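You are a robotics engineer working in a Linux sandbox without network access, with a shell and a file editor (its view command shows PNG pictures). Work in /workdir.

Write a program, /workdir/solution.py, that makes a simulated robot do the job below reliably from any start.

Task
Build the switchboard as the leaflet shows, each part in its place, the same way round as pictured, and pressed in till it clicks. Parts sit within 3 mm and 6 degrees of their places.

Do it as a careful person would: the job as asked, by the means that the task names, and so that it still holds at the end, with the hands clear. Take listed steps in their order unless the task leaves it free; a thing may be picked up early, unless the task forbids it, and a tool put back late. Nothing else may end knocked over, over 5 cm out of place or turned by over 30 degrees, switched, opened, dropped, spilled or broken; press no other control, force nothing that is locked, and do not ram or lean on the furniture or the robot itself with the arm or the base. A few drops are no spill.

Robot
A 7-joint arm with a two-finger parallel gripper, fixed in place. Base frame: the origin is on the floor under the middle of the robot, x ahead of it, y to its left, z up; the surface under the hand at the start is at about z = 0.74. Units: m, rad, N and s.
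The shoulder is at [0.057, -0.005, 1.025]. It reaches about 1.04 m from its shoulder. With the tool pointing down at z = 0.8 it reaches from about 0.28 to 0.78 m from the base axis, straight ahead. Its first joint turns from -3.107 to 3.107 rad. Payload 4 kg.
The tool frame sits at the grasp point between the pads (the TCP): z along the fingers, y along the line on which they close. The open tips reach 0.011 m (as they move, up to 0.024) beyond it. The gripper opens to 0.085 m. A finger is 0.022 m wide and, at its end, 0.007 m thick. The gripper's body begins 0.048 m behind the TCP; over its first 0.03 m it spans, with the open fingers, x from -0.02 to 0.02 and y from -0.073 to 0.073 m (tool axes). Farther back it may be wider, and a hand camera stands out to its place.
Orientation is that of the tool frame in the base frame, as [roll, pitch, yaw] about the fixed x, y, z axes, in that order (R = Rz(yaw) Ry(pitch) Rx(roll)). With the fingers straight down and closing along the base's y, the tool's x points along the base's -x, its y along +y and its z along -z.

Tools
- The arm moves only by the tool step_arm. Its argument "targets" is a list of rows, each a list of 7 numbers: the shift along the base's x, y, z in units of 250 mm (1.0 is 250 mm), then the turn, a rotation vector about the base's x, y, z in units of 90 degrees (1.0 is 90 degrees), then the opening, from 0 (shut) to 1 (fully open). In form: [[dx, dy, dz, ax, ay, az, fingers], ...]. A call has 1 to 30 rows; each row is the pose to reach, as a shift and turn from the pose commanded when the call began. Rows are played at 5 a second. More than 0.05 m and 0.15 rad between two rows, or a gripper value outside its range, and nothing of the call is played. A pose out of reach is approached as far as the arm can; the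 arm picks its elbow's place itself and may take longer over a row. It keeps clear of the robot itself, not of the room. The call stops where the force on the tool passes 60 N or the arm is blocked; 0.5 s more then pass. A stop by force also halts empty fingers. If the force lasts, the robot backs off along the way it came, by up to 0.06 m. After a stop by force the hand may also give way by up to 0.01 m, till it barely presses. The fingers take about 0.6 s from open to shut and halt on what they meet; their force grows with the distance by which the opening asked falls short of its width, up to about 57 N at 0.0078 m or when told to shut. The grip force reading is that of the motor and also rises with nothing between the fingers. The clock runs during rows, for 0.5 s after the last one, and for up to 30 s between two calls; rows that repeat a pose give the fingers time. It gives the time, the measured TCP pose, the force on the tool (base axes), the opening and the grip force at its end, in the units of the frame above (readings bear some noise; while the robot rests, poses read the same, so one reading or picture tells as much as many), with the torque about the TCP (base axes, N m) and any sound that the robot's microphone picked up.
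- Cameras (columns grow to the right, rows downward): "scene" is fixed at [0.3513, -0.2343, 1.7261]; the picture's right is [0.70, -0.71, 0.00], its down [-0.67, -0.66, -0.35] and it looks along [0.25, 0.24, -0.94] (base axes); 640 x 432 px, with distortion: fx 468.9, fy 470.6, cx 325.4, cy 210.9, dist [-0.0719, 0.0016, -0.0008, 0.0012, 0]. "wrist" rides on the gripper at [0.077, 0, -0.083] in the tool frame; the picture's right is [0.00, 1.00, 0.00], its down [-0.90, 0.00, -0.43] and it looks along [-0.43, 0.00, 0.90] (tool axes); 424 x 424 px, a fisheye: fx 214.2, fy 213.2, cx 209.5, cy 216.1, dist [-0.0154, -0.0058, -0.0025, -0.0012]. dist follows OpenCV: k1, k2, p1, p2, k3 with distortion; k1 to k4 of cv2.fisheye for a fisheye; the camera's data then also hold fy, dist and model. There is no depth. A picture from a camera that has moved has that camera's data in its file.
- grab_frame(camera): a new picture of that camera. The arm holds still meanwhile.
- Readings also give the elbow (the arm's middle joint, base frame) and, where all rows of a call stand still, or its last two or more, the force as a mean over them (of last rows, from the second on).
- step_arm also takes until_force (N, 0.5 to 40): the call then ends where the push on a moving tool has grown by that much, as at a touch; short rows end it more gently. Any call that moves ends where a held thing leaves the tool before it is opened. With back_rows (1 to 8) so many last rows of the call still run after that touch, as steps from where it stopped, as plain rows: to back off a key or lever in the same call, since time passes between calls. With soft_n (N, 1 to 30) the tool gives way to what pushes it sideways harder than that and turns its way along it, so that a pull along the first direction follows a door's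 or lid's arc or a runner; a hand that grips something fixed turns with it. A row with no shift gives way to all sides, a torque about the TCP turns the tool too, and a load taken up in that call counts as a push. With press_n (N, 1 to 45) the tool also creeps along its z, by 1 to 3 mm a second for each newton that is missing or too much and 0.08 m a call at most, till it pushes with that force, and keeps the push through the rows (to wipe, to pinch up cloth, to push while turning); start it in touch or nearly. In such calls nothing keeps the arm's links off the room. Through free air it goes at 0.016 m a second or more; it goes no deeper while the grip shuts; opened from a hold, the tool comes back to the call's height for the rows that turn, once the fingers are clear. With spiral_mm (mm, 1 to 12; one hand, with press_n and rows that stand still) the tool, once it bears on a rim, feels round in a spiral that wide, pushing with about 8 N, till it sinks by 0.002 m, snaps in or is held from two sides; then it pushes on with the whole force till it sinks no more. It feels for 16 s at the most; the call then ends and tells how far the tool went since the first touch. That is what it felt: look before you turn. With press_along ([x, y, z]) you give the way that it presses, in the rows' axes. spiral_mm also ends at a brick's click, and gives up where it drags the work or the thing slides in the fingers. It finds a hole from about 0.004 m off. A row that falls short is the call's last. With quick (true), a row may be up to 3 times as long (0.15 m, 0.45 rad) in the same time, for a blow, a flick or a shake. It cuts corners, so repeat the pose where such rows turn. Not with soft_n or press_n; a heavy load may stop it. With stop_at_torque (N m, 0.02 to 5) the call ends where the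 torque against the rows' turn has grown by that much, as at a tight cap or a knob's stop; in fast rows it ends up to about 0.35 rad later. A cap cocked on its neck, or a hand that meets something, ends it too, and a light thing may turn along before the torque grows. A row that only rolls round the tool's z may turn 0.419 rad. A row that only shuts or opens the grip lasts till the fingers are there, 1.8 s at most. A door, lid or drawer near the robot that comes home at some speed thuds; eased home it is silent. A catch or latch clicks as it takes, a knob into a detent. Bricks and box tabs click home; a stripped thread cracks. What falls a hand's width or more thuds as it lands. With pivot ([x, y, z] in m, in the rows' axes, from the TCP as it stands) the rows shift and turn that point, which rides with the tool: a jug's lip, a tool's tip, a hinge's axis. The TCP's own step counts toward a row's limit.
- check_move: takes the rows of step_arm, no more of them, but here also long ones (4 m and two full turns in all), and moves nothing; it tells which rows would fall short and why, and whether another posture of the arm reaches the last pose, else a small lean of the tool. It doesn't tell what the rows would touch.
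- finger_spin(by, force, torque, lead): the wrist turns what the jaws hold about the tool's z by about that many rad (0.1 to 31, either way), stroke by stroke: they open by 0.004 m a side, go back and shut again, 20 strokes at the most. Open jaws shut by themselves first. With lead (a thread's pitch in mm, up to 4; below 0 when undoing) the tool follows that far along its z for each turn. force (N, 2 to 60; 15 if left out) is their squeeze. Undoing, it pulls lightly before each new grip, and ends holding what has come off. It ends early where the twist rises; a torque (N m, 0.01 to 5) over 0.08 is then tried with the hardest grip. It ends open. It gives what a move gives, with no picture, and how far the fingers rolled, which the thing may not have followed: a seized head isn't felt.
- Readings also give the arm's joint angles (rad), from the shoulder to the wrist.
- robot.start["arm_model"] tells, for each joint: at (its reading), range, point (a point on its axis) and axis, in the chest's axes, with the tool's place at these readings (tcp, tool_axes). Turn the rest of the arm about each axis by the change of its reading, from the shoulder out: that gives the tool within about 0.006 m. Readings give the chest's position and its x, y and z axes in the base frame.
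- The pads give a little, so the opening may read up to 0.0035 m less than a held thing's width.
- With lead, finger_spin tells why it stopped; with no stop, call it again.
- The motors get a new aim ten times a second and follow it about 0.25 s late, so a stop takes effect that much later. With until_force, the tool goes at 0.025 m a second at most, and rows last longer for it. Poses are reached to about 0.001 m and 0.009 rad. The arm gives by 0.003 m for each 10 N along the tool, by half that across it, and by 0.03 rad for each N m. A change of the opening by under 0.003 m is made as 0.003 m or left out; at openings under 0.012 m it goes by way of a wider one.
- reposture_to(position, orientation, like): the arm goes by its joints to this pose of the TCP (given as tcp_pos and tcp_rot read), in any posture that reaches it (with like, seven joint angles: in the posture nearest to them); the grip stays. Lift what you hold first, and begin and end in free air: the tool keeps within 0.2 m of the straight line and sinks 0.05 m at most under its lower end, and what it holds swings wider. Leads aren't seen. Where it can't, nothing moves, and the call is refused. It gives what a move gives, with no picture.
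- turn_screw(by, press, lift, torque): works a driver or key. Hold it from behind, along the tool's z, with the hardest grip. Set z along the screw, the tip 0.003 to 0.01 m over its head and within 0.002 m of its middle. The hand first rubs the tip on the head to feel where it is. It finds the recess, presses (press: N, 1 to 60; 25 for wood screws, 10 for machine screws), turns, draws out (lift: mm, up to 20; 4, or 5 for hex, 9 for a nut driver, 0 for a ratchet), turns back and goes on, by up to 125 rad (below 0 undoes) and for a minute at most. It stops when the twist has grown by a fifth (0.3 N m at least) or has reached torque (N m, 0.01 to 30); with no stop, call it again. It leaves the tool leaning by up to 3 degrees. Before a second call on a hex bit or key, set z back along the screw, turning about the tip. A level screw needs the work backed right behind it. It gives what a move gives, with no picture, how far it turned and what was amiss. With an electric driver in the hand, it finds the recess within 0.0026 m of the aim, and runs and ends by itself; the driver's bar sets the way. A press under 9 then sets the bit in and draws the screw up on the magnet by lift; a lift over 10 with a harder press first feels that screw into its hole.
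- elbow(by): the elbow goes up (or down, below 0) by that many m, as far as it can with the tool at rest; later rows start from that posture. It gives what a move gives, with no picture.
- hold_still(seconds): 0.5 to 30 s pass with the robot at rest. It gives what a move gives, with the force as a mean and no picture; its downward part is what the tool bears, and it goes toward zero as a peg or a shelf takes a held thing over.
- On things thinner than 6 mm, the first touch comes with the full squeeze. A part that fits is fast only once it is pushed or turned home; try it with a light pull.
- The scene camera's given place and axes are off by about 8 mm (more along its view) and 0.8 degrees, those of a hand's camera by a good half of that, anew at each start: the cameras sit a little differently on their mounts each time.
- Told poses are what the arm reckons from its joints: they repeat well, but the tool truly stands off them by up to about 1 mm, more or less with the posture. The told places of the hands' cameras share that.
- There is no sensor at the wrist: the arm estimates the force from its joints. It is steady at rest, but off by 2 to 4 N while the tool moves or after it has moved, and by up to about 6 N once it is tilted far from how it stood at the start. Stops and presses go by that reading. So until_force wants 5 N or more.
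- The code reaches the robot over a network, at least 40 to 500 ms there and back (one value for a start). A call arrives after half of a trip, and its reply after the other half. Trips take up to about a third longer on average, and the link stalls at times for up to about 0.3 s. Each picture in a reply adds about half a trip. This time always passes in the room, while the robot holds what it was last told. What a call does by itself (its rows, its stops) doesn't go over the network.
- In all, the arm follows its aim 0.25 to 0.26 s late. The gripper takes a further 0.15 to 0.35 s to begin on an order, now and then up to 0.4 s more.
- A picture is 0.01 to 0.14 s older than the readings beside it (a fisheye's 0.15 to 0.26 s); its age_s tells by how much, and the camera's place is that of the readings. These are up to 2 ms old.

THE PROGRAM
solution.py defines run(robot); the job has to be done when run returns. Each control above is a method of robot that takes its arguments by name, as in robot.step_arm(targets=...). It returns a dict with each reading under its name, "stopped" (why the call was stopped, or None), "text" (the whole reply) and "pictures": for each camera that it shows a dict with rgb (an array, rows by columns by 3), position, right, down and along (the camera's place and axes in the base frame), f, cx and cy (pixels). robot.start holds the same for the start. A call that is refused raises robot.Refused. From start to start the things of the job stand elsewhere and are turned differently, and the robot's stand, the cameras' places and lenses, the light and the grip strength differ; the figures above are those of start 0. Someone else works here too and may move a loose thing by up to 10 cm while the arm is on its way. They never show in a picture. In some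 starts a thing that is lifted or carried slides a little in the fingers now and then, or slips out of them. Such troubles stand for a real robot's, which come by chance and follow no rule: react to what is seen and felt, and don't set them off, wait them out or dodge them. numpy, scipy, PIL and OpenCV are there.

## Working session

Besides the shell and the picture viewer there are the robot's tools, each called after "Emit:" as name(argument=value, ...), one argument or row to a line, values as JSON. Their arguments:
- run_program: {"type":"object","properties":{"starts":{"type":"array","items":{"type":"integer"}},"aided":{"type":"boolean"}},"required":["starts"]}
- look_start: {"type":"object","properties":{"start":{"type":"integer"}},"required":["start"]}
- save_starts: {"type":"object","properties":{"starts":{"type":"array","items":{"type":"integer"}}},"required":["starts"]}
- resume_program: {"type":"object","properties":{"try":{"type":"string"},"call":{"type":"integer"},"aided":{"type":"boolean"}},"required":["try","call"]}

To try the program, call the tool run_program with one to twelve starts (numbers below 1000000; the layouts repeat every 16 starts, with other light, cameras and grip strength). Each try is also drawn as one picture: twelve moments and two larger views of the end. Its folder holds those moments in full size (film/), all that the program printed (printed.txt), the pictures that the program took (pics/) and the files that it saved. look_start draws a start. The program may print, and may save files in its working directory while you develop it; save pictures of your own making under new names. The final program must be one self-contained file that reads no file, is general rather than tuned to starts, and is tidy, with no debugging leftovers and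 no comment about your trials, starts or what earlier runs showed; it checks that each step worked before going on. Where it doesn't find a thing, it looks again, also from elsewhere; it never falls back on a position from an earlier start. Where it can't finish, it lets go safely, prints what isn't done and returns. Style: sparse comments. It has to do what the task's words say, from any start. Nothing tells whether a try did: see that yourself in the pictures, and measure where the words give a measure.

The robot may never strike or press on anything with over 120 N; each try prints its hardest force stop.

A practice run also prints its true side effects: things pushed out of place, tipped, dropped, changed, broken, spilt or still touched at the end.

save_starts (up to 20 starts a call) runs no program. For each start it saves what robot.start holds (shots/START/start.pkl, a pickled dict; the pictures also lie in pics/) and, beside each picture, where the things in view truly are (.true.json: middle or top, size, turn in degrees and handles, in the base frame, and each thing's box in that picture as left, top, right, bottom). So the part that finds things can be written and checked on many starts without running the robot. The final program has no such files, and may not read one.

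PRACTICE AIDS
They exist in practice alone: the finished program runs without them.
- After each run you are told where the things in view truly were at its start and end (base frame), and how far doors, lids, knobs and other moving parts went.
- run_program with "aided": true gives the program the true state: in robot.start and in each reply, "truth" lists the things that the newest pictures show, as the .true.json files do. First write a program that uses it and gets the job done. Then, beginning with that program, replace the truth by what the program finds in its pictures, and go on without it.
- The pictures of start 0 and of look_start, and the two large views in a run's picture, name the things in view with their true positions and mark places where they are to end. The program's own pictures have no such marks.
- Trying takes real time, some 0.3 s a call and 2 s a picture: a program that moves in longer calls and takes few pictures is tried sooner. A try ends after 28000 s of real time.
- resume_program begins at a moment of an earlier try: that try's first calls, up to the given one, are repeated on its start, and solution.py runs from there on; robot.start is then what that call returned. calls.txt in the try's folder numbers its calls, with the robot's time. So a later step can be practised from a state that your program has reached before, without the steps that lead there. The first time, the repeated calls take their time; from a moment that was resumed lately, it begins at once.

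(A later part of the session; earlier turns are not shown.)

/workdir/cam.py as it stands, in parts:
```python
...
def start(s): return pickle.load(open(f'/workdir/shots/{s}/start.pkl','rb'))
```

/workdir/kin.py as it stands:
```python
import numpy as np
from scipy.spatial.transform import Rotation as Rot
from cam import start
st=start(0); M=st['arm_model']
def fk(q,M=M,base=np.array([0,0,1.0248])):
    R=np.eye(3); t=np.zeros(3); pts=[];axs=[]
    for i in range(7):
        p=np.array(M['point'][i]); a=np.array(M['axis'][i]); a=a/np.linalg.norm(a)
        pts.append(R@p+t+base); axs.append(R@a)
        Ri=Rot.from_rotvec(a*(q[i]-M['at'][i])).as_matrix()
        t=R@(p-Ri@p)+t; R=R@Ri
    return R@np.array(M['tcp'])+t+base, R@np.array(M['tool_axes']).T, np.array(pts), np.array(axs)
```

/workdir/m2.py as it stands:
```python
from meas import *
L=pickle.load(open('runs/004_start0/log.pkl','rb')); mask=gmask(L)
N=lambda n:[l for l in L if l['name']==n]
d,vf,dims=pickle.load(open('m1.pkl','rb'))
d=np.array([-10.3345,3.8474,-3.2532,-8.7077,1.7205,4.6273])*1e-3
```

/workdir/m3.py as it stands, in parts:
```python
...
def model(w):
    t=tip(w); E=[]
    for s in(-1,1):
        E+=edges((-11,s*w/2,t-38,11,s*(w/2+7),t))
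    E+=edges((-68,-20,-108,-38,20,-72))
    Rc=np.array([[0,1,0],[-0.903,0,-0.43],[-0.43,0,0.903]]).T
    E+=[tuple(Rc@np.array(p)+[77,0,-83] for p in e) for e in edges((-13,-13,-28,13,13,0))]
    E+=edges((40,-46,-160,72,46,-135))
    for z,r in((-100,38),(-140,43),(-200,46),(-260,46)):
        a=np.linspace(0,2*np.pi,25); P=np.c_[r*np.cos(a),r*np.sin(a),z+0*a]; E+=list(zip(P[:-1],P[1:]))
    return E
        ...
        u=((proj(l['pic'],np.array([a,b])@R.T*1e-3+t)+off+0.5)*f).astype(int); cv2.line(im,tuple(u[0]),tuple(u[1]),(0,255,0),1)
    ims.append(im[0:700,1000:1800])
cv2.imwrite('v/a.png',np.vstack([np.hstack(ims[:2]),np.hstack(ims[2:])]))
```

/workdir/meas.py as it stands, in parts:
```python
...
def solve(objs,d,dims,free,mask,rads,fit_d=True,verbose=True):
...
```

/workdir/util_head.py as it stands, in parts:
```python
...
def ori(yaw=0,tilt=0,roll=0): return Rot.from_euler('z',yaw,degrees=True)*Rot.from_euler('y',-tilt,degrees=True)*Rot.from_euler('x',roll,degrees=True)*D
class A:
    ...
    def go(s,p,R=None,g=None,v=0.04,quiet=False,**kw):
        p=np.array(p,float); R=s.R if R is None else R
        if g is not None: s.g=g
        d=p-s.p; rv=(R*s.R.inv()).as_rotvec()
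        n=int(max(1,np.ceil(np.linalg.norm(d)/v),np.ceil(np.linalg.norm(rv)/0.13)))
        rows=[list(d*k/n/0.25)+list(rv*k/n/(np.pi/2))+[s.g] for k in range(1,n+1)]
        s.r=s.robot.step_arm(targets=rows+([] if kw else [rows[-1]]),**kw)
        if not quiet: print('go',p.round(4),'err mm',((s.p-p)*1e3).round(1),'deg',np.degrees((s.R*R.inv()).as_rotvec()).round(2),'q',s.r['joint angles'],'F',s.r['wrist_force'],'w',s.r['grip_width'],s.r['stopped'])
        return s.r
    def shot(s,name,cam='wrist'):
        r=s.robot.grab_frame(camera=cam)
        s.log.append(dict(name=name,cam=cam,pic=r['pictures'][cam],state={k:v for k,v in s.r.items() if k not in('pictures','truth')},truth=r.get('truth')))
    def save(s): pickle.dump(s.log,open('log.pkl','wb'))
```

View /workdir/v/a.png

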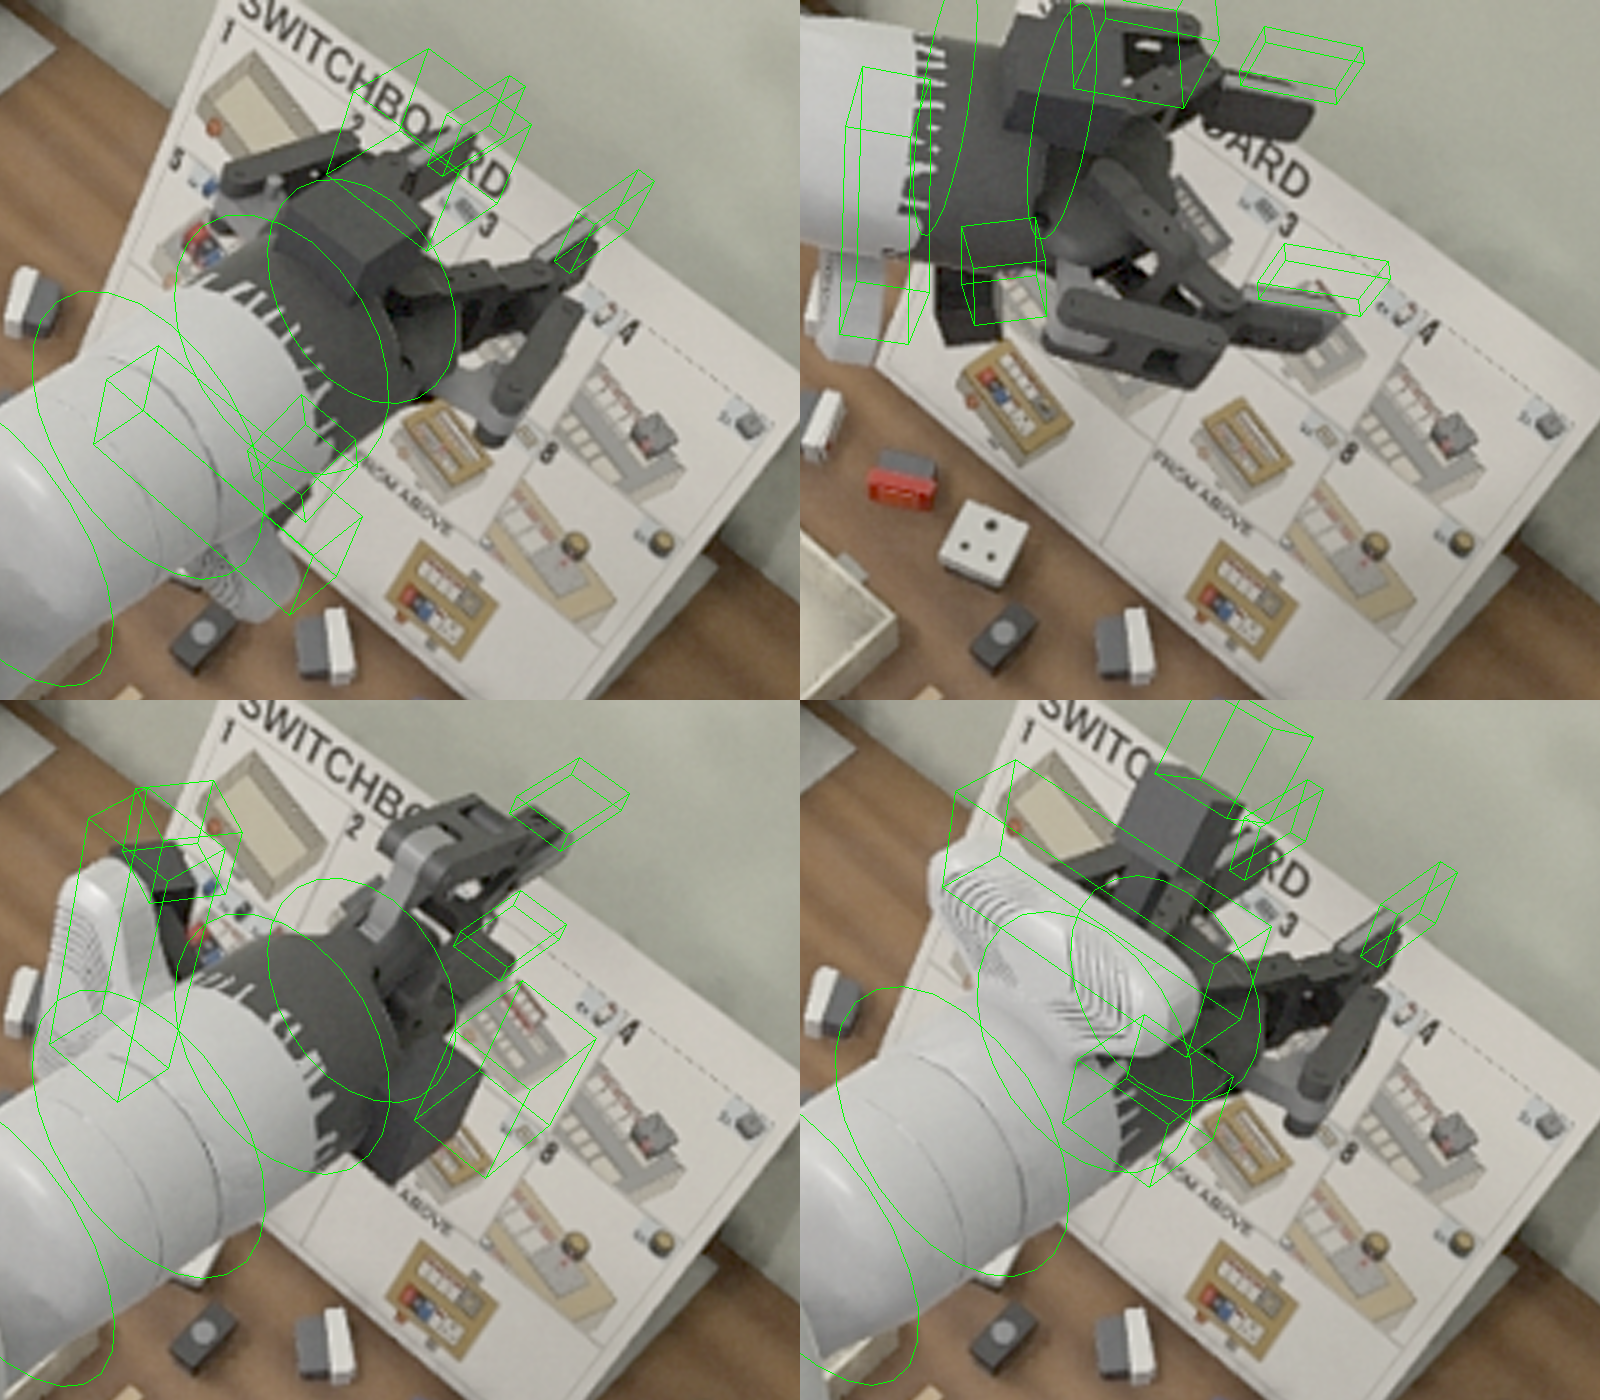

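```bash
cd /workdir; sed -i 's/edges((-68,-20,-108,-38,20,-72))/edges((-62,-20,-125,-34,20,-80))/; s/edges((40,-46,-160,72,46,-135))/edges((40,-46,-165,74,46,-135))/; s/im\[0:700,1000:1800\]/im[0:600,1000:1700]/' m3.py; python3 m3.py "[-14.5,12]"
```

```text
85 11.0; 64.2 18.1; 51.3 21.0; 38 23.1; 25.1 24.3; 13.3 24.7; 0 24.5; 
```

View /workdir/v/a.png

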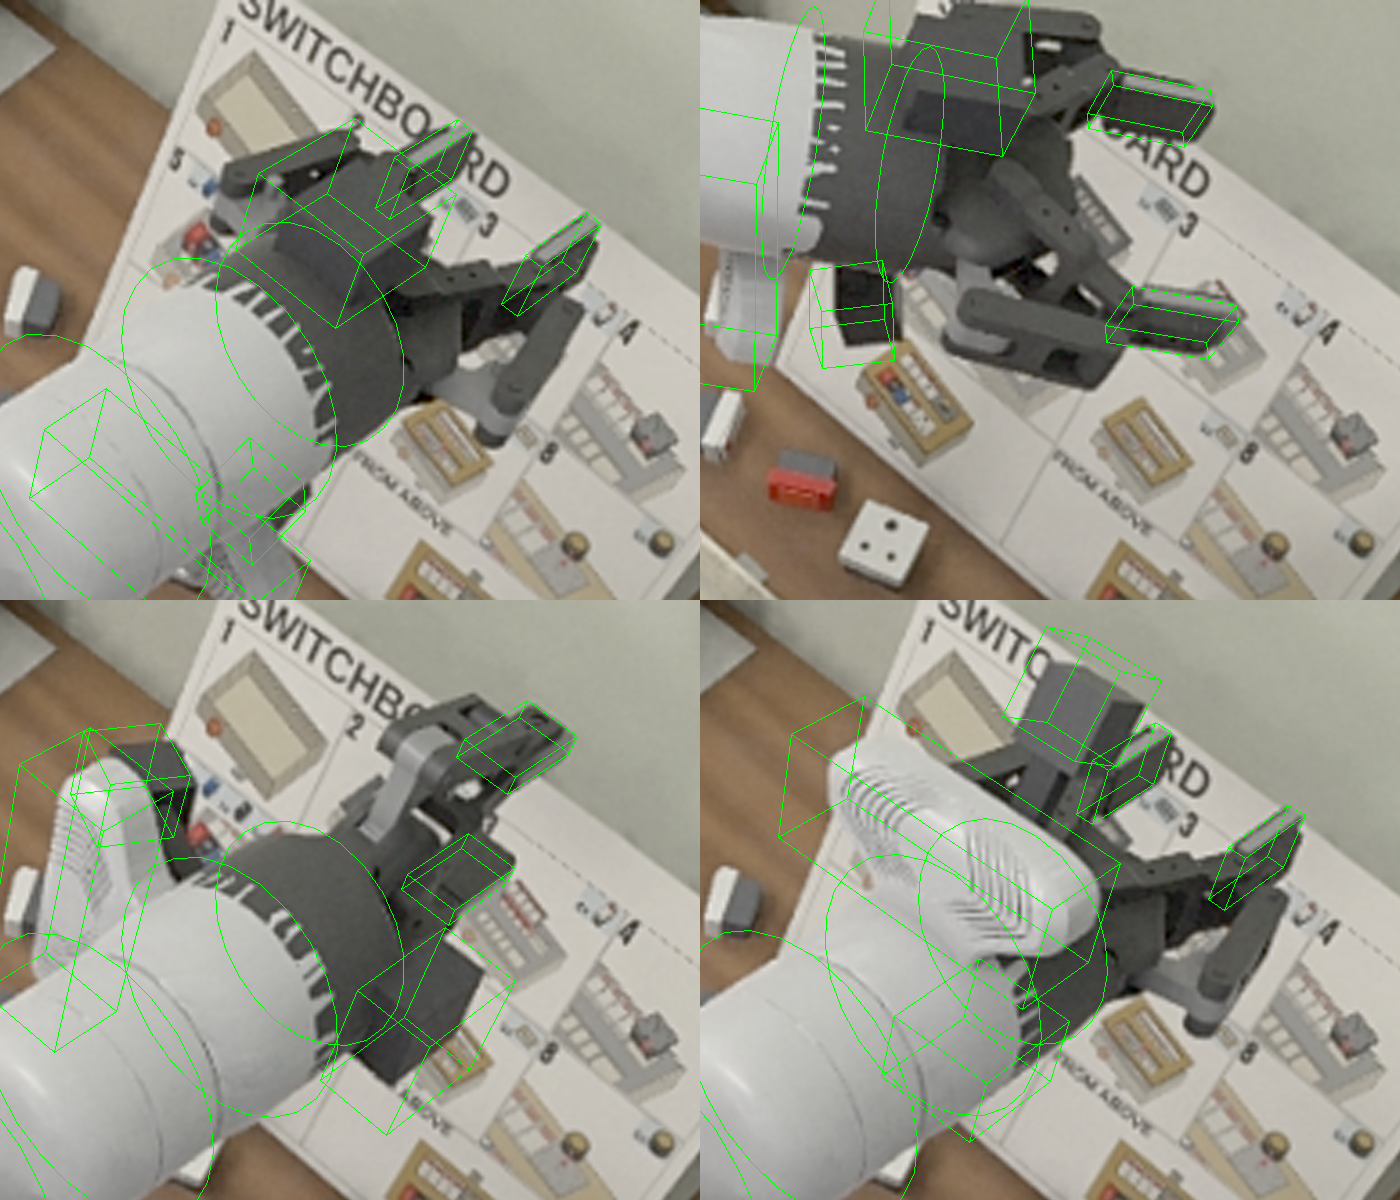

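```bash
cd /workdir; cat >> util_head.py <<'E'
def tip(w): return (-32.4+np.sqrt(57.15**2-(w*500-5.3)**2))*1e-3
def fk(q,M):
    base=np.array([0,0,1.0248]); R=np.eye(3); t=np.zeros(3); pts=[];axs=[]
    for i in range(7):
        p=np.array(M['point'][i]); a=np.array(M['axis'][i]); a=a/np.linalg.norm(a)
        pts.append(R@p+t+base); axs.append(R@a)
        Ri=Rot.from_rotvec(a*(q[i]-M['at'][i])).as_matrix()
        t=R@(p-Ri@p)+t; R=R@Ri
    return R@np.array(M['tcp'])+t+base, R@np.array(M['tool_axes']).T, np.array(pts), np.array(axs)
def ik(p,R,q,M):
    q=np.array(q,float); fr=[0,1,3,4,5,6]
    for _ in range(100):
        pp,RR,pts,ax=fk(q,M); e=np.r_[p-pp,(R*Rot.from_matrix(RR).inv()).as_rotvec()]
        J=np.r_[np.cross(ax,pp-pts).T,ax.T][:,fr]; dq=np.linalg.solve(J.T@J+1e-4*np.eye(6),J.T@e); q[fr]+=dq*min(1,0.3/max(1e-9,abs(dq).max()))
    return q
def brief(r): return ' | '.join(l for l in r['text'].split('\n') if not l.startswith(('chest','elbow','joint','time','tcp_rot')))
E
cat util_head.py > solution.py; cat >> solution.py <<'E'
def run(robot):
    a=A(robot); M=robot.start['arm_model']
    def rep(p,yaw,q3):
        R=ori(yaw); q=ik(np.array(p),R,[0,0.4,q3,1.5,0,1.3,np.radians(yaw%360-180)],M)
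        a.r=robot.reposture_to(position=list(p),orientation=list(R.as_euler('xyz')),like=list(q)); print('rep',q.round(2),a.r['joint angles'],a.r['time_s'],a.r['stopped'])
    rep([0.45,0.1,1.0],180,0); rep([0.45,0.1,1.0],180,0.6); rep([0.45,0.1,1.0],180,-0.3)
    a.r=robot.elbow(by=0.1); print('elbow',a.r['joint angles'],brief(a.r))
    a.r=robot.hold_still(seconds=5); print('still',a.r['joint angles'])
    G=lambda w:w/0.0855
    def press(n,rows=10,**kw):
        a.r=robot.step_arm(targets=[[0,0,0,0,0,0,a.g]]*rows,press_n=n,**kw); print('PRESS',n,brief(a.r))
    def down(z,f=8):
        a.go([a.p[0],a.p[1],z],until_force=f,quiet=True); print('DOWN',brief(a.r))
    def grip(g):
        a.g=g; a.r=robot.step_arm(targets=[[0,0,0,0,0,0,g]]*2); print('GRIP',brief(a.r))
    def fine(p,R,g=None):
        a.go(p,R,g); a.go(p,R)
    B=np.array([0.5752,0.2,0])
    # frame
    h=np.radians(-165.3); c=np.array([0.5346,-0.0112,0])+0.045*np.array([np.cos(h),np.sin(h),0])
    fine(c+[0,0,0.81],ori(-165.3),G(0.046)); a.go(c+[0,0,0.7748]); grip(0); a.shot('fgrip')
    a.go(c+[0,0,0.83],ori(-165.3),v=0.02); a.shot('fheld')
    t=B+[0,-0.045,0]
    a.go(t+[0,0,0.83],ori(-90),v=0.02); fine(t+[0,0,0.815],ori(-90)); a.shot('fover')
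    down(0.795); a.shot('fdown'); press(15); a.shot('fpress'); grip(G(0.046)); a.go(t+[0,0,0.84],ori(-90)); a.shot('fin')
    fine(B+[0,0,0.82],ori(-90),0); down(0.80)
    for n in (15,25,35,45): press(n)
    a.go(B+[0,0,0.86],ori(-90),1); a.shot('fin')
    for nm,(x,y,yaw),(u,v) in [('dimmer',(0.6726,-0.1576,-93.2),(45,36)),('bell',(0.7358,-0.0889,-72.2),(-11.25,-36)),('fuse',(0.6931,0.0555,-87.7),(-33.75,-36)),('socket',(0.7326,0.1106,-71.1),(45,-36))]:
        print(nm)
        a.go([x,y,0.86],ori(yaw),G(0.058)); fine([x,y,0.81],ori(yaw)); zt=0.772-0.009+tip(0.044)
        a.go([x,y,zt],ori(yaw)); grip(0); a.shot('mgrip'); a.go([x,y,0.86],ori(yaw),v=0.02)
        t=B+[v*1e-3,-u*1e-3,0]
        a.go(t+[0,0,0.85],ori(-90)); fine(t+[0,0,zt+0.045+0.003],ori(-90)); a.shot('mover')
        down(zt+0.02); 
        for n in (10,20,30,40): press(n,6)
        a.shot('min'); a.go(a.p+[0,0,0.009]); grip(G(0.054)); a.go(t+[0,0,0.86],ori(-90)); a.shot('mout')
    # cover
    h=np.radians(12.3); ex=np.array([np.cos(h),np.sin(h),0]); Rc=Rot.from_rotvec([-0.0315,-0.0677,0.2147])
    Rt=Rc*ori(180); c=np.array([0.4852,-0.2401,0.7568])+Rc.apply([-0.045,0,tip(0.026)-0.004])
    a.go([0.5,-0.1,0.88],ori(180),G(0.04)); fine(c+Rc.apply([0,0,0.03]),Rt); a.go(c,Rt); grip(0); a.shot('cgrip')
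    a.go(c+[0,0,0.07],Rt,v=0.02); a.go(a.p+[0,0.1,0],ori(192),v=0.02); a.shot('cheld'); t=B+[0,-0.045,0]
    a.go(t+[0,0,0.85],ori(-90),v=0.02); fine(t+[0,0,0.834],ori(-90)); a.shot('cover'); down(0.815); a.shot('cdown'); a.go(a.p+[0,0,0.001]); grip(G(0.034)); a.go(t+[0,0,0.86],ori(-90)); a.shot('cin')
    fine(B+[0,0,0.835],ori(-90),0); down(0.81)
    for n in (15,25,35,45): press(n)
    a.go(B+[0,0,0.87],ori(-90),1); a.shot('cin')
    a.go([0.5,0,0.9],ori(-90)); a.shot('end'); a.shot('end','scene')
    a.save()
E
```

```text
(no output)
```

Emit:
run_program(
  starts=[0],
  aided=true,
)

```text
start 0: the program ran to its end; ended at 271 s after 147 calls; force stops 0; side effects: none; picture: runs/005_start0/film.png
truly, at the start (base frame, m): module frame middle [0.534, -0.011, 0.754], turned -165.0 degrees; light switch module middle [0.723, 0.265, 0.751], turned 113.0 degrees; light switch module middle [0.799, 0.324, 0.751], turned -60.0 degrees; light switch module middle [0.748, -0.001, 0.751], turned 137.0 degrees; light switch module middle [0.683, -0.248, 0.751], turned -131.0 degrees; fan dimmer module middle [0.673, -0.157, 0.761], turned -93.0 degrees; pilot lamp module middle [0.736, 0.189, 0.751], turned 31.0 degrees; fuse module middle [0.693, 0.056, 0.757], turned -88.0 degrees; bell push module middle [0.736, -0.088, 0.757], turned -72.0 degrees; light switch module middle [0.867, -0.223, 0.751], turned -71.0 degrees; socket module middle [0.732, 0.111, 0.756], turned -71.0 degrees; dimmer knob middle [0.687, -0.307, 0.747], turned -91.0 degrees; cover plate middle [0.486, -0.24, 0.752], turned 12.0 degrees; plate rest middle [0.572, -0.01, 0.745], turned -90.0 degrees; inlet elbow middle [0.517, 0.382, 0.77], turned -90.0 degrees
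truly, at the end (base frame, m): module frame middle [0.687, -0.053, 0.768], turned -80.0 degrees; light switch module middle [0.723, 0.265, 0.751], turned 113.0 degrees; light switch module middle [0.799, 0.324, 0.751], turned -60.0 degrees; light switch module middle [0.75, -0.002, 0.751], turned 138.0 degrees; light switch module middle [0.683, -0.248, 0.751], turned -131.0 degrees; fan dimmer module middle [0.667, 0.094, 0.76], turned -124.0 degrees; pilot lamp module middle [0.736, 0.189, 0.751], turned 31.0 degrees; fuse module middle [0.697, 0.062, 0.757], turned -81.0 degrees; bell push module middle [0.729, -0.09, 0.758], turned -73.0 degrees; light switch module middle [0.867, -0.223, 0.751], turned -71.0 degrees; socket module middle [0.541, 0.155, 0.76], turned -90.0 degrees; dimmer knob middle [0.687, -0.307, 0.747], turned -91.0 degrees; cover plate middle [0.458, -0.248, 0.751], turned 11.0 degrees; plate rest middle [0.559, 0.001, 0.745], turned -81.0 degrees; plate rest middle [0.548, -0.221, 0.745], turned -84.0 degrees; switchboard leaflet middle [0.884, 0.06, 0.873], turned -90.0 degrees
, -0.473, 1.436, 0.394, 1.014, 0.981] F [-0.6, -1.8, 0.0] w 0.0 None
go [0.5752 0.155  0.834 ] err mm [ 1.3 -0.2  0.7] deg [ 0.11 -0.09 -0.33] q [0.028, 0.808, -0.464, 1.45, 0.401, 0.976, 0.97] F [-1.4, -1.5, -0.3] w 0.0 None
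go [0.5752 0.155  0.834 ] err mm [-0.4  0.2 -0.5] deg [ 0.11 -0.09  0.18] q [0.028, 0.806, -0.466, 1.457, 0.403, 0.97, 0.976] F [-2.1, -2.3, 0.2] w 0.0 None
DOWN tcp_pos: [0.5747, 0.1551, 0.8148] | wrist_force: [0.7, -2.2, -0.3] | torque: [0.23, 0.04, -0.07] | grip_width: 0.0 | grasp_force: 44.4
go [0.5747 0.1551 0.8158] err mm [0.2 0.  0.4] deg [ 0.11  0.   -0.  ] q [0.033, 0.831, -0.454, 1.473, 0.415, 0.93, 0.967] F [-0.5, -3.1, 0.2] w 0.0 None
GRIP tcp_pos: [0.5749, 0.1552, 0.8161] | wrist_force: [-0.5, -3.1, -0.2] | mean force: [-0.56, -3.01, -0.08] | torque: [0.34, -0.12, -0.06] | grip_width: 0.0338 | grasp_force: 0.1
go [0.5752 0.155  0.86  ] err mm [-0.2 -0.6  0.5] deg [ 0.11 -0.21  0.18] q [0.021, 0.77, -0.48, 1.433, 0.384, 1.03, 0.993] F [2.2, -2.1, 0.9] w 0.0338 None
go [0.5752 0.2    0.835 ] err mm [-0.4  0.7 -0.6] deg [-0.29  0.21 -0.22] q [0.126, 0.836, -0.454, 1.386, 0.396, 1.016, 0.906] F [-1.7, -2.4, 1.0] w 0.0 None
go [0.5752 0.2    0.835 ] err mm [ 0.3 -0.4  0.6] deg [ 0.11 -0.21 -0.22] q [0.119, 0.829, -0.457, 1.396, 0.396, 1.004, 0.909] F [-1.9, -1.4, 1.9] w 0.0 None
DOWN tcp_pos: [0.5755, 0.1998, 0.8099] | wrist_force: [0.4, -0.8, -0.8] | torque: [0.05, 0.09, 0.16] | grip_width: 0.0 | grasp_force: 45.7
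PRESS 15 tcp_pos: [0.5754, 0.1996, 0.7677] | wrist_force: [-5.6, -4.0, 17.2] | mean force: [-1.81, -2.42, 4.59] | torque: [0.22, 0.0, 0.0] | grip_width: 0.0 | grasp_force: 45.8
PRESS 25 tcp_pos: [0.5754, 0.1996, 0.7677] | wrist_force: [-8.5, -5.0, 26.4] | mean force: [-7.84, -4.97, 24.45] | torque: [0.14, 0.07, 0.0] | grip_width: 0.0 | grasp_force: 45.8
PRESS 35 tcp_pos: [0.5754, 0.1996, 0.7677] | wrist_force: [-11.2, -6.5, 34.8] | mean force: [-11.04, -6.46, 34.03] | torque: [0.14, 0.18, 0.01] | grip_width: 0.0 | grasp_force: 45.4
PRESS 45 tcp_pos: [0.5753, 0.1996, 0.7676] | wrist_force: [-14.7, -8.1, 45.3] | mean force: [-14.58, -8.13, 44.36] | torque: [0.1, 0.27, 0.0] | grip_width: 0.0 | grasp_force: 45.3
go [0.5752 0.2    0.87  ] err mm [ -0.2   0.3 -24.4] deg [0.11 0.32 0.3 ] q [0.119, 0.822, -0.463, 1.375, 0.384, 1.038, 0.927] F [0.0, -3.0, 1.3] w 0.0851 None
go [0.5 0.  0.9] err mm [ 0.1  0.3 -0.1] deg [ 0.23  0.09 -0.22] q [-0.365, 0.534, -0.531, 1.737, 0.316, 0.958, 1.279] F [-1.4, -1.8, 0.2] w 0.0851 None
```

```bash
cd /workdir; cut -c1-250 runs/005_start0/printed.txt | head -28
```

```text
rep [ 0.25  0.27  0.    1.7   0.    1.18 -0.25] [0.208, 0.272, -0.049, 1.691, 0.012, 1.178, -0.262] 8.7 None
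rep [ 0.71  0.29  0.6   1.71 -0.18  1.19 -0.06] [0.67, 0.288, 0.555, 1.709, -0.166, 1.19, -0.073] 11.2 None
rep [ 0.02  0.29 -0.3   1.69  0.09  1.18 -0.34] [0.021, 0.286, -0.293, 1.689, 0.089, 1.176, -0.34] 14.4 None
elbow [0.023, 0.286, -0.293, 1.689, 0.087, 1.176, -0.339] tcp_pos: [0.4496, 0.1001, 0.9996] | wrist_force: [-2.1, -1.5, 2.0] | torque: [0.06, -0.22, -0.1] | grip_width: 0.0851 | grasp_force: 0.1 | out of reach, approached as far as the arm can: row 1
still [0.023, 0.286, -0.293, 1.689, 0.087, 1.176, -0.339]
go [ 0.4911 -0.0226  0.81  ] err mm [ 0.1 -0.3 -0.2] deg [0.02 0.01 0.2 ] q [-0.218, 0.628, -0.236, 1.874, 0.227, 0.665, 0.106] F [-1.7, -2.2, 1.1] w 0.046 None
go [ 0.4911 -0.0226  0.81  ] err mm [0.2 0.1 0.3] deg [-0.09 -0.02  0.14] q [-0.216, 0.628, -0.236, 1.874, 0.227, 0.665, 0.105] F [-1.7, -2.2, 0.9] w 0.0464 None
go [ 0.4911 -0.0226  0.7748] err mm [-0.3 -0.1  0.1] deg [0. 0. 0.] q [-0.197, 0.698, -0.208, 1.897, 0.25, 0.571, 0.086] F [0.6, -2.3, 0.0] w 0.046 None
GRIP tcp_pos: [0.4908, -0.0227, 0.7751] | wrist_force: [0.3, -2.1, -0.5] | mean force: [0.45, -2.08, -0.01] | torque: [0.24, -0.06, -0.04] | grip_width: 0.0331 | grasp_force: 56.6
go [ 0.4911 -0.0226  0.83  ] err mm [0.3 0.2 0.1] deg [-0.04  0.29 -0.32] q [-0.239, 0.597, -0.271, 1.85, 0.23, 0.731, 0.091] F [-1.9, -2.3, -1.1] w 0.0331 None
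go [0.5752 0.155  0.83  ] err mm [-0.4  0.1  0.1] deg [ 0.4  -0.09  0.01] q [-0.037, 0.841, -0.585, 1.461, 0.508, 0.99, 0.895] F [-1.4, -3.3, -0.8] w 0.0331 None
go [0.5752 0.155  0.815 ] err mm [ 0.9 -0.  -0.2] deg [-0.11  0.21 -0.1 ] q [-0.024, 0.867, -0.569, 1.459, 0.52, 0.974, 0.887] F [0.8, -1.1, -2.3] w 0.0331 None
go [0.5752 0.155  0.815 ] err mm [-0.3 -0.2 -0.1] deg [-0.11  0.21 -0.1 ] q [-0.024, 0.866, -0.569, 1.464, 0.52, 0.97, 0.885] F [1.2, -0.9, -2.1] w 0.0331 None
DOWN tcp_pos: [0.5752, 0.1547, 0.8033] | wrist_force: [-0.2, -2.2, 1.5] | torque: [0.12, -0.11, -0.03] | grip_width: 0.0331 | grasp_force: 56.0 | stopped in row 1: the force on the tool changed by as much as was asked; the commanded pose now lies on 
PRESS 15 tcp_pos: [0.5755, 0.1547, 0.8031] | wrist_force: [-2.5, -3.7, 14.0] | mean force: [-2.54, -3.32, 12.74] | torque: [0.06, 0.11, 0.07] | grip_width: 0.0331 | grasp_force: 55.7
GRIP tcp_pos: [0.5752, 0.1547, 0.8032] | wrist_force: [0.4, -1.8, 1.1] | mean force: [0.16, -1.98, 1.35] | torque: [0.17, -0.07, -0.09] | grip_width: 0.046 | grasp_force: 0.1
go [0.5752 0.155  0.84  ] err mm [-0.1  0.2 -6.7] deg [ 0.   -0.32  0.01] q [-0.028, 0.834, -0.576, 1.457, 0.504, 0.997, 0.895] F [-2.0, -1.5, -0.7] w 0.0464 None
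go [0.5752 0.2    0.82  ] err mm [-0.3  0.1 -1.1] deg [-0.    0.61  0.01] q [0.07, 0.887, -0.56, 1.391, 0.501, 1.016, 0.838] F [-1.1, -1.3, 0.2] w 0.0 None
go [0.5752 0.2    0.82  ] err mm [-0.4  0.3 -0.3] deg [ 0.   -0.21  0.01] q [0.07, 0.878, -0.559, 1.407, 0.508, 1.0, 0.829] F [-1.9, -4.5, -0.9] w 0.0 None
DOWN tcp_pos: [0.5753, 0.1994, 0.8099] | wrist_force: [-1.1, -2.4, 0.6] | torque: [0.24, -0.19, 0.07] | grip_width: 0.0 | grasp_force: 45.6 | stopped in row 1: the force on the tool changed by as much as was asked; the commanded pose now lies on the 
PRESS 15 tcp_pos: [0.5756, 0.1997, 0.8098] | wrist_force: [-5.1, -5.1, 15.5] | mean force: [-4.56, -4.62, 13.96] | torque: [0.16, -0.08, 0.14] | grip_width: 0.0 | grasp_force: 47.3
PRESS 25 tcp_pos: [0.5757, 0.1997, 0.8096] | wrist_force: [-8.4, -6.4, 25.7] | mean force: [-7.96, -6.32, 24.24] | torque: [0.07, 0.0, 0.16] | grip_width: 0.0 | grasp_force: 46.7
PRESS 35 tcp_pos: [0.5755, 0.1994, 0.8087] | wrist_force: [-13.7, -7.8, 35.5] | mean force: [-12.53, -8.32, 33.72] | torque: [0.13, 0.01, 0.14] | grip_width: 0.0 | grasp_force: 46.4 | heard: snap
PRESS 45 tcp_pos: [0.5755, 0.1994, 0.8087] | wrist_force: [-17.2, -9.3, 45.7] | mean force: [-16.75, -9.21, 44.26] | torque: [0.08, 0.06, 0.14] | grip_width: 0.0 | grasp_force: 46.7
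go [0.5752 0.2    0.86  ] err mm [ -0.1   0.8 -26.5] deg [-0.    0.32  0.13] q [0.07, 0.864, -0.564, 1.384, 0.487, 1.038, 0.848] F [-0.4, -0.6, 0.0] w 0.0851 None
dimmer
go [ 0.6726 -0.1576  0.86  ] err mm [-0.2 -0.6  0.1] deg [ 0.12  0.03 -0.11] q [-0.478, 1.0, -0.572, 0.974, 0.494, 1.286, 1.504] F [-1.4, -2.1, 0.6] w 0.0585 None
go [ 0.6726 -0.1576  0.81  ] err mm [ 0.5  0.5 -0.3] deg [0.12 0.03 0.  ] q [-0.475, 1.056, -0.55, 1.025, 0.511, 1.183, 1.485] F [-1.1, -2.9, 1.4] w 0.0585 None
```

View /workdir/runs/005_start0/film.png

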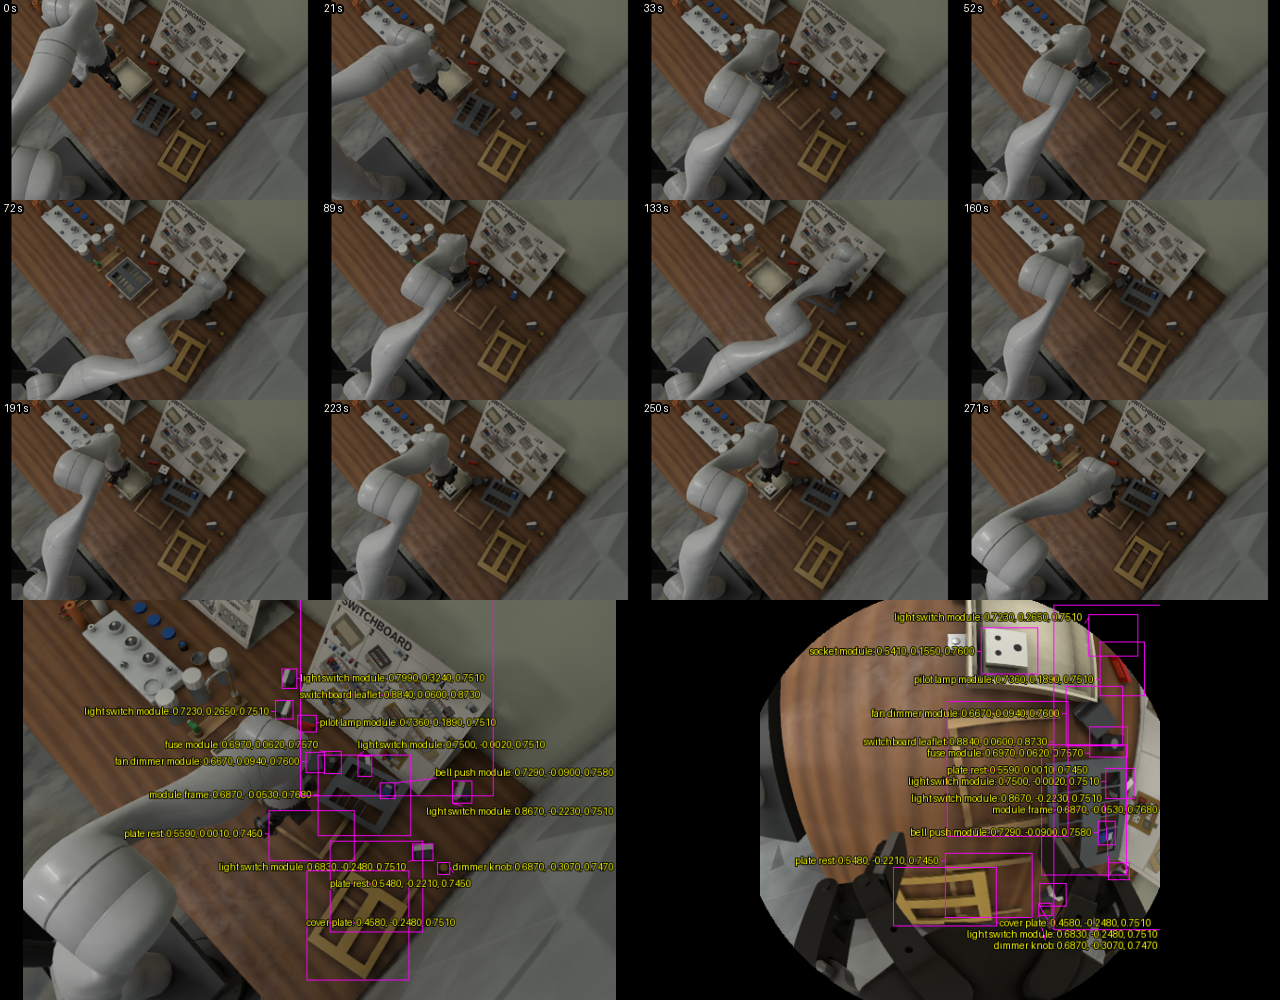

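```bash
cd /workdir; sed -n '29,46p' runs/005_start0/printed.txt | sed 's/mean force[^|]*| //; s/torque[^|]*| //; s/stopped in row 1: the force on the tool changed by as much as was asked; the commanded pose now lies on the row.s line, as far along as the tool got/TOUCH/' | cut -c1-230; echo ...; grep -n -E 'GRIP|heard|left|leav|slip' runs/005_start0/printed.txt | sed 's/mean force[^|]*| //; s/torque[^|]*| //' | cut -c1-260 | tail -12
```

```text
go [ 0.6726 -0.1576  0.81  ] err mm [-0.2 -0.4  0.3] deg [0.12 0.03 0.  ] q [-0.476, 1.052, -0.552, 1.028, 0.511, 1.182, 1.487] F [-0.5, -2.5, 1.4] w 0.0585 None
go [ 0.6726 -0.1576  0.7853] err mm [-0.7  0.8 -0.2] deg [-0.23 -0.08 -0.11] q [-0.471, 1.079, -0.536, 1.056, 0.525, 1.127, 1.47] F [-1.6, -1.2, 1.1] w 0.0585 None
GRIP tcp_pos: [0.6728, -0.1572, 0.7852] | wrist_force: [-0.9, -2.3, -0.5] | grip_width: 0.0445 | grasp_force: 56.7
go [ 0.6726 -0.1576  0.86  ] err mm [-0.2  0.5 -0.2] deg [0.18 0.08 0.  ] q [-0.471, 0.998, -0.559, 0.972, 0.48, 1.285, 1.511] F [-1.2, -2.1, 0.4] w 0.0445 None
go [0.6112 0.155  0.85  ] err mm [  7.6 -39.4   1.6] deg [-0.4   0.09 -0.39] q [-0.077, 0.873, -0.562, 1.288, 0.478, 1.117, 1.03] F [-1.1, 0.3, -0.6] w 0.0 stopped in row 8: the held thing left the tool; the commanded pose is now 
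go [0.6112 0.155  0.8333] err mm [ 0.1 -0.2  0. ] deg [-0.34  0.21  0.07] q [-0.002, 0.899, -0.55, 1.299, 0.485, 1.082, 0.963] F [0.5, -3.0, 0.4] w 0.0 None
go [0.6112 0.155  0.8333] err mm [-0.1 -0.3  0. ] deg [ 0.11 -0.21  0.13] q [-0.007, 0.894, -0.552, 1.309, 0.485, 1.068, 0.963] F [-0.5, -2.1, 0.9] w 0.0 None
DOWN tcp_pos: [0.6109, 0.1553, 0.8052] | wrist_force: [-1.4, -2.7, 0.2] | grip_width: 0.0 | grasp_force: 43.6
PRESS 10 tcp_pos: [0.611, 0.1551, 0.7852] | wrist_force: [-0.9, 0.8, -0.1] | grip_width: 0.0 | grasp_force: 43.9
PRESS 20 tcp_pos: [0.6115, 0.1553, 0.7677] | wrist_force: [-8.0, -4.9, 18.8] | grip_width: 0.0 | grasp_force: 44.0
PRESS 30 tcp_pos: [0.6115, 0.1553, 0.7677] | wrist_force: [-12.2, -6.4, 30.6] | grip_width: 0.0 | grasp_force: 43.5
PRESS 40 tcp_pos: [0.6115, 0.1553, 0.7676] | wrist_force: [-15.7, -7.9, 40.6] | grip_width: 0.0 | grasp_force: 44.0
go [0.6115 0.1553 0.7766] err mm [ 0.   0.  -8.9] deg [0. 0. 0.] q [0.014, 0.984, -0.503, 1.351, 0.525, 0.935, 0.932] F [-10.5, -5.8, 25.4] w 0.0 None
GRIP tcp_pos: [0.6114, 0.1557, 0.7709] | wrist_force: [-5.8, -0.1, 6.9] | grip_width: 0.0091 | grasp_force: 0.1
go [0.6112 0.155  0.86  ] err mm [ -0.7   0.1 -16.7] deg [ 0.29  0.09 -0.22] q [-0.005, 0.881, -0.546, 1.297, 0.463, 1.091, 0.977] F [-1.3, -2.2, -1.0] w 0.0091 None
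bell
go [ 0.7358 -0.0889  0.86  ] err mm [ 0.2  0.4 -1.4] deg [ 0.01 -0.03  0.2 ] q [-0.281, 1.141, -0.581, 0.642, 0.527, 1.449, 1.829] F [-2.0, -1.5, -1.5] w 0.0091 None
go [ 0.7358 -0.0889  0.81  ] err mm [ 0.2 -0.9  1.1] deg [-0.03  0.09 -0.2 ] q [-0.29, 1.185, -0.564, 0.702, 0.532, 1.353, 1.808] F [-0.3, -2.9, -0.9] w 0.0091 None
...
42:GRIP tcp_pos: [0.6114, 0.1557, 0.7709] | wrist_force: [-5.8, -0.1, 6.9] | grip_width: 0.0091 | grasp_force: 0.1
49:GRIP tcp_pos: [0.74, -0.0886, 0.7974] | wrist_force: [-1.5, -1.9, 13.7] | grip_width: 0.0 | grasp_force: 47.2
50:go [ 0.7358 -0.0889  0.86  ] err mm [ -2.5  -0.2 -29.7] deg [-0.24  0.74  0.2 ] q [-0.288, 1.171, -0.588, 0.675, 0.548, 1.407, 1.813] F [0.0, -3.2, 0.5] w 0.0 stopped in row 3: the held thing left the tool; the commanded pose is now the measured one
60:GRIP tcp_pos: [0.5493, 0.2111, 0.7679] | wrist_force: [14.2, -0.4, -3.0] | grip_width: 0.0521 | grasp_force: 0.0
67:GRIP tcp_pos: [0.6959, 0.0566, 0.7969] | wrist_force: [-1.5, -1.7, 16.1] | grip_width: 0.0 | grasp_force: 46.3
68:go [0.6931 0.0555 0.86  ] err mm [ -2.4  -1.1 -27.2] deg [-0.42  0.36  0.  ] q [-0.112, 1.021, -0.503, 0.993, 0.457, 1.23, 1.278] F [-1.0, -2.1, -1.0] w 0.0 stopped in row 4: the held thing left the tool; the commanded pose is now the measured one
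78:GRIP tcp_pos: [0.5492, 0.2329, 0.7672] | wrist_force: [17.9, -0.6, -3.1] | grip_width: 0.0524 | grasp_force: 0.0
85:GRIP tcp_pos: [0.7326, 0.1099, 0.7851] | wrist_force: [0.7, -3.1, -0.1] | grip_width: 0.0445 | grasp_force: 56.5
96:GRIP tcp_pos: [0.5419, 0.1543, 0.7924] | wrist_force: [2.0, -1.8, -0.7] | grip_width: 0.054 | grasp_force: 0.1
102:GRIP tcp_pos: [0.4402, -0.25, 0.778] | wrist_force: [-2.3, -1.3, 7.2] | grip_width: 0.0 | grasp_force: 46.9
103:go [ 0.4399 -0.2492  0.8441] err mm [ -0.9   0.4 -36.4] deg [ 0.16 -0.21 -0.05] q [-0.714, 0.627, -0.164, 1.88, 0.134, 0.572, 0.689] F [-0.7, -2.4, 2.3] w 0.0 stopped in row 3: the held thing left the tool; the commanded pose is now the measured one
110:GRIP tcp_pos: [0.5749, 0.1552, 0.8161] | wrist_force: [-0.5, -3.1, -0.2] | grip_width: 0.0338 | grasp_force: 0.1
```

```bash
cd /workdir; cat > drift.py <<'E'
from kin import *
import re
np.set_printoptions(precision=2,suppress=True,linewidth=170)
def seq(f):
    Q=[]
    for l in open(f):
        m=re.search(r' q (\[[^\]]*\])',l)
        if m: Q.append((np.array(eval(m.group(1))),'stopped' in l))
    return Q
pairs=[]
for f in ('runs/004_start0/printed.txt','runs/005_start0/printed.txt'):
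    Q=seq(f)
    pairs+=[(a[0],b[0]) for a,b in zip(Q[:-1],Q[1:]) if not b[1] and abs(a[0]-b[0]).max()>0.25]
def sim(a,b,W,k=0,home=None,kl=0,q0=2):
    p0,R0,_,_=fk(a); p1,R1,_,_=fk(b); rv=Rot.from_matrix(R1@R0.T).as_rotvec(); d=p1-p0
    n=int(max(1,np.ceil(np.linalg.norm(d)/0.04),np.ceil(np.linalg.norm(rv)/0.13)))*2
    q=a.copy()
    for i in range(1,n+3):
        s=min(1,i/n); p=p0+d*s; R=Rot.from_rotvec(rv*s).as_matrix()@R0
        pp,RR,pts,ax=fk(q); e=np.r_[p-pp,Rot.from_matrix(R@RR.T).as_rotvec()]
        J=np.r_[np.cross(ax,pp-pts).T,ax.T]; Jp=(W[:,None]*J.T)@np.linalg.inv(J*W@J.T+1e-5*np.eye(6))
        z=np.zeros(7)
        if k: z=k*(home-q)
        q=q+Jp@e+(np.eye(7)-Jp@J)@z
    return q
if __name__=='__main__':
    for a,b in pairs:
        q=sim(a,b,np.ones(7)); print(a[[2,6]],b[[2,6]],'dq3 %.2f pred %.2f'%(b[2]-a[2],q[2]-a[2]),end=' || ' )
E
python3 drift.py | fold -w 200
```

```text
[-0.9   2.31] [-0.85  2.53] dq3 0.04 pred 0.04 || [-0.85  2.53] [-0.78  1.89] dq3 0.07 pred 0.07 || [-0.78  1.89] [-1.46  3.06] dq3 -0.68 pred -0.28 || [-1.46  3.06] [-1.31  2.12] dq3 0.15 pred 0.15 |
| [-1.31  2.12] [-1.2   1.21] dq3 0.11 pred 0.11 || [-1.2   1.21] [-1.11  0.58] dq3 0.09 pred 0.09 || [-1.11  0.58] [-0.99  0.55] dq3 0.12 pred 0.11 || [-0.99  0.55] [-0.97 -0.12] dq3 0.02 pred 0.01 |
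| [-0.97 -0.12] [-0.75 -0.89] dq3 0.22 pred 0.22 || [-0.75 -0.89] [-0.6  -0.58] dq3 0.16 pred -0.02 || [-0.6  -0.58] [-0.38 -1.42] dq3 0.22 pred 0.20 || [-0.38 -1.42] [-0.66 -0.17] dq3 -0.29 pred -0.2
7 || [-0.66 -0.17] [-0.58 -0.12] dq3 0.08 pred 0.07 || [-0.58 -0.12] [-1.03  1.22] dq3 -0.45 pred -0.43 || [-1.03  1.22] [-0.84  0.84] dq3 0.19 pred 0.18 || [-0.84  0.84] [-1.23  2.62] dq3 -0.40 pred 
-0.40 || [-1.23  2.62] [-1.14  2.74] dq3 0.09 pred 0.09 || [-1.14  2.74] [-1.22  2.15] dq3 -0.07 pred -0.09 || [-1.23  2.75] [-0.86  1.35] dq3 0.37 pred 0.36 || [-0.8   1.32] [-1.19  2.71] dq3 -0.39 p
red -0.40 || [-1.19  2.71] [-1.07  3.  ] dq3 0.12 pred 0.11 || [-1.07  3.  ] [-1.1   2.56] dq3 -0.03 pred -0.01 || [-1.1   2.56] [-0.84  1.64] dq3 0.26 pred 0.26 || [-0.84  1.64] [-0.69  1.12] dq3 0.1
5 pred 0.14 || [-1.36  3.07] [-1.75  3.06] dq3 -0.39 pred 0.06 || [-1.69  2.46] [-1.56  1.35] dq3 0.12 pred 0.12 || [-1.56  1.63] [-1.5   1.34] dq3 0.06 pred 0.05 || [-1.5   1.34] [-1.69  2.68] dq3 -0
.19 pred -0.18 || [-1.69  2.68] [-1.66  2.08] dq3 0.02 pred 0.02 || [-1.66  2.08] [-1.52  1.19] dq3 0.14 pred 0.08 || [-1.52  1.19] [-1.73  3.05] dq3 -0.20 pred -0.21 || [-1.73  3.05] [-1.56  2.85] dq
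3 0.17 pred 0.17 || [-1.56  2.85] [-1.59  2.71] dq3 -0.03 pred -0.04 || [-1.59  2.71] [-1.42  1.42] dq3 0.17 pred 0.16 || [-1.42  1.42] [-1.54  3.07] dq3 -0.12 pred -0.14 || [-1.54  3.07] [-1.46  1.51
] dq3 0.08 pred 0.13 || [-1.46  1.51] [-1.66  3.06] dq3 -0.20 pred -0.21 || [-1.66  3.06] [-1.72  1.69] dq3 -0.06 pred -0.05 || [-1.72  1.69] [-1.48  1.5 ] dq3 0.24 pred 0.24 || [-1.39  1.5 ] [-1.66  
2.43] dq3 -0.27 pred -0.40 || [-1.66  2.43] [-1.69  1.82] dq3 -0.03 pred -0.08 || [-1.69  1.82] [-1.16  1.46] dq3 0.52 pred 0.51 || [-1.16  1.46] [-1.87  0.37] dq3 -0.71 pred -0.70 || [-1.87  0.38] [-
2.1  -0.94] dq3 -0.24 pred -0.23 || [-0.27  0.09] [-0.58  0.9 ] dq3 -0.31 pred -0.33 || [-0.56  0.85] [-0.57  1.5 ] dq3 -0.01 pred -0.01 || [-0.55  0.98] [-0.58  1.83] dq3 -0.03 pred -0.06 || [-0.59  
1.81] [-0.52  0.82] dq3 0.07 pred 0.05 || [-0.54  0.81] [-0.53  1.29] dq3 0.01 pred 0.00 || [-0.5   1.28] [-0.5  0.8] dq3 0.00 pred -0.01 || [-0.5   0.81] [-0.53  1.57] dq3 -0.03 pred -0.04 || [-0.51 
 1.56] [-0.51  0.93] dq3 0.00 pred 0.03 || [-0.5   0.92] [-0.1   0.17] dq3 0.40 pred 0.39 || [-0.1   0.17] [-0.15  0.68] dq3 -0.05 pred -0.05 || [-0.13  0.47] [-0.47  0.98] dq3 -0.34 pred -0.35 || [-0
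.46  0.93] [-0.53  1.28] dq3 -0.07 pred -0.07 || 
```

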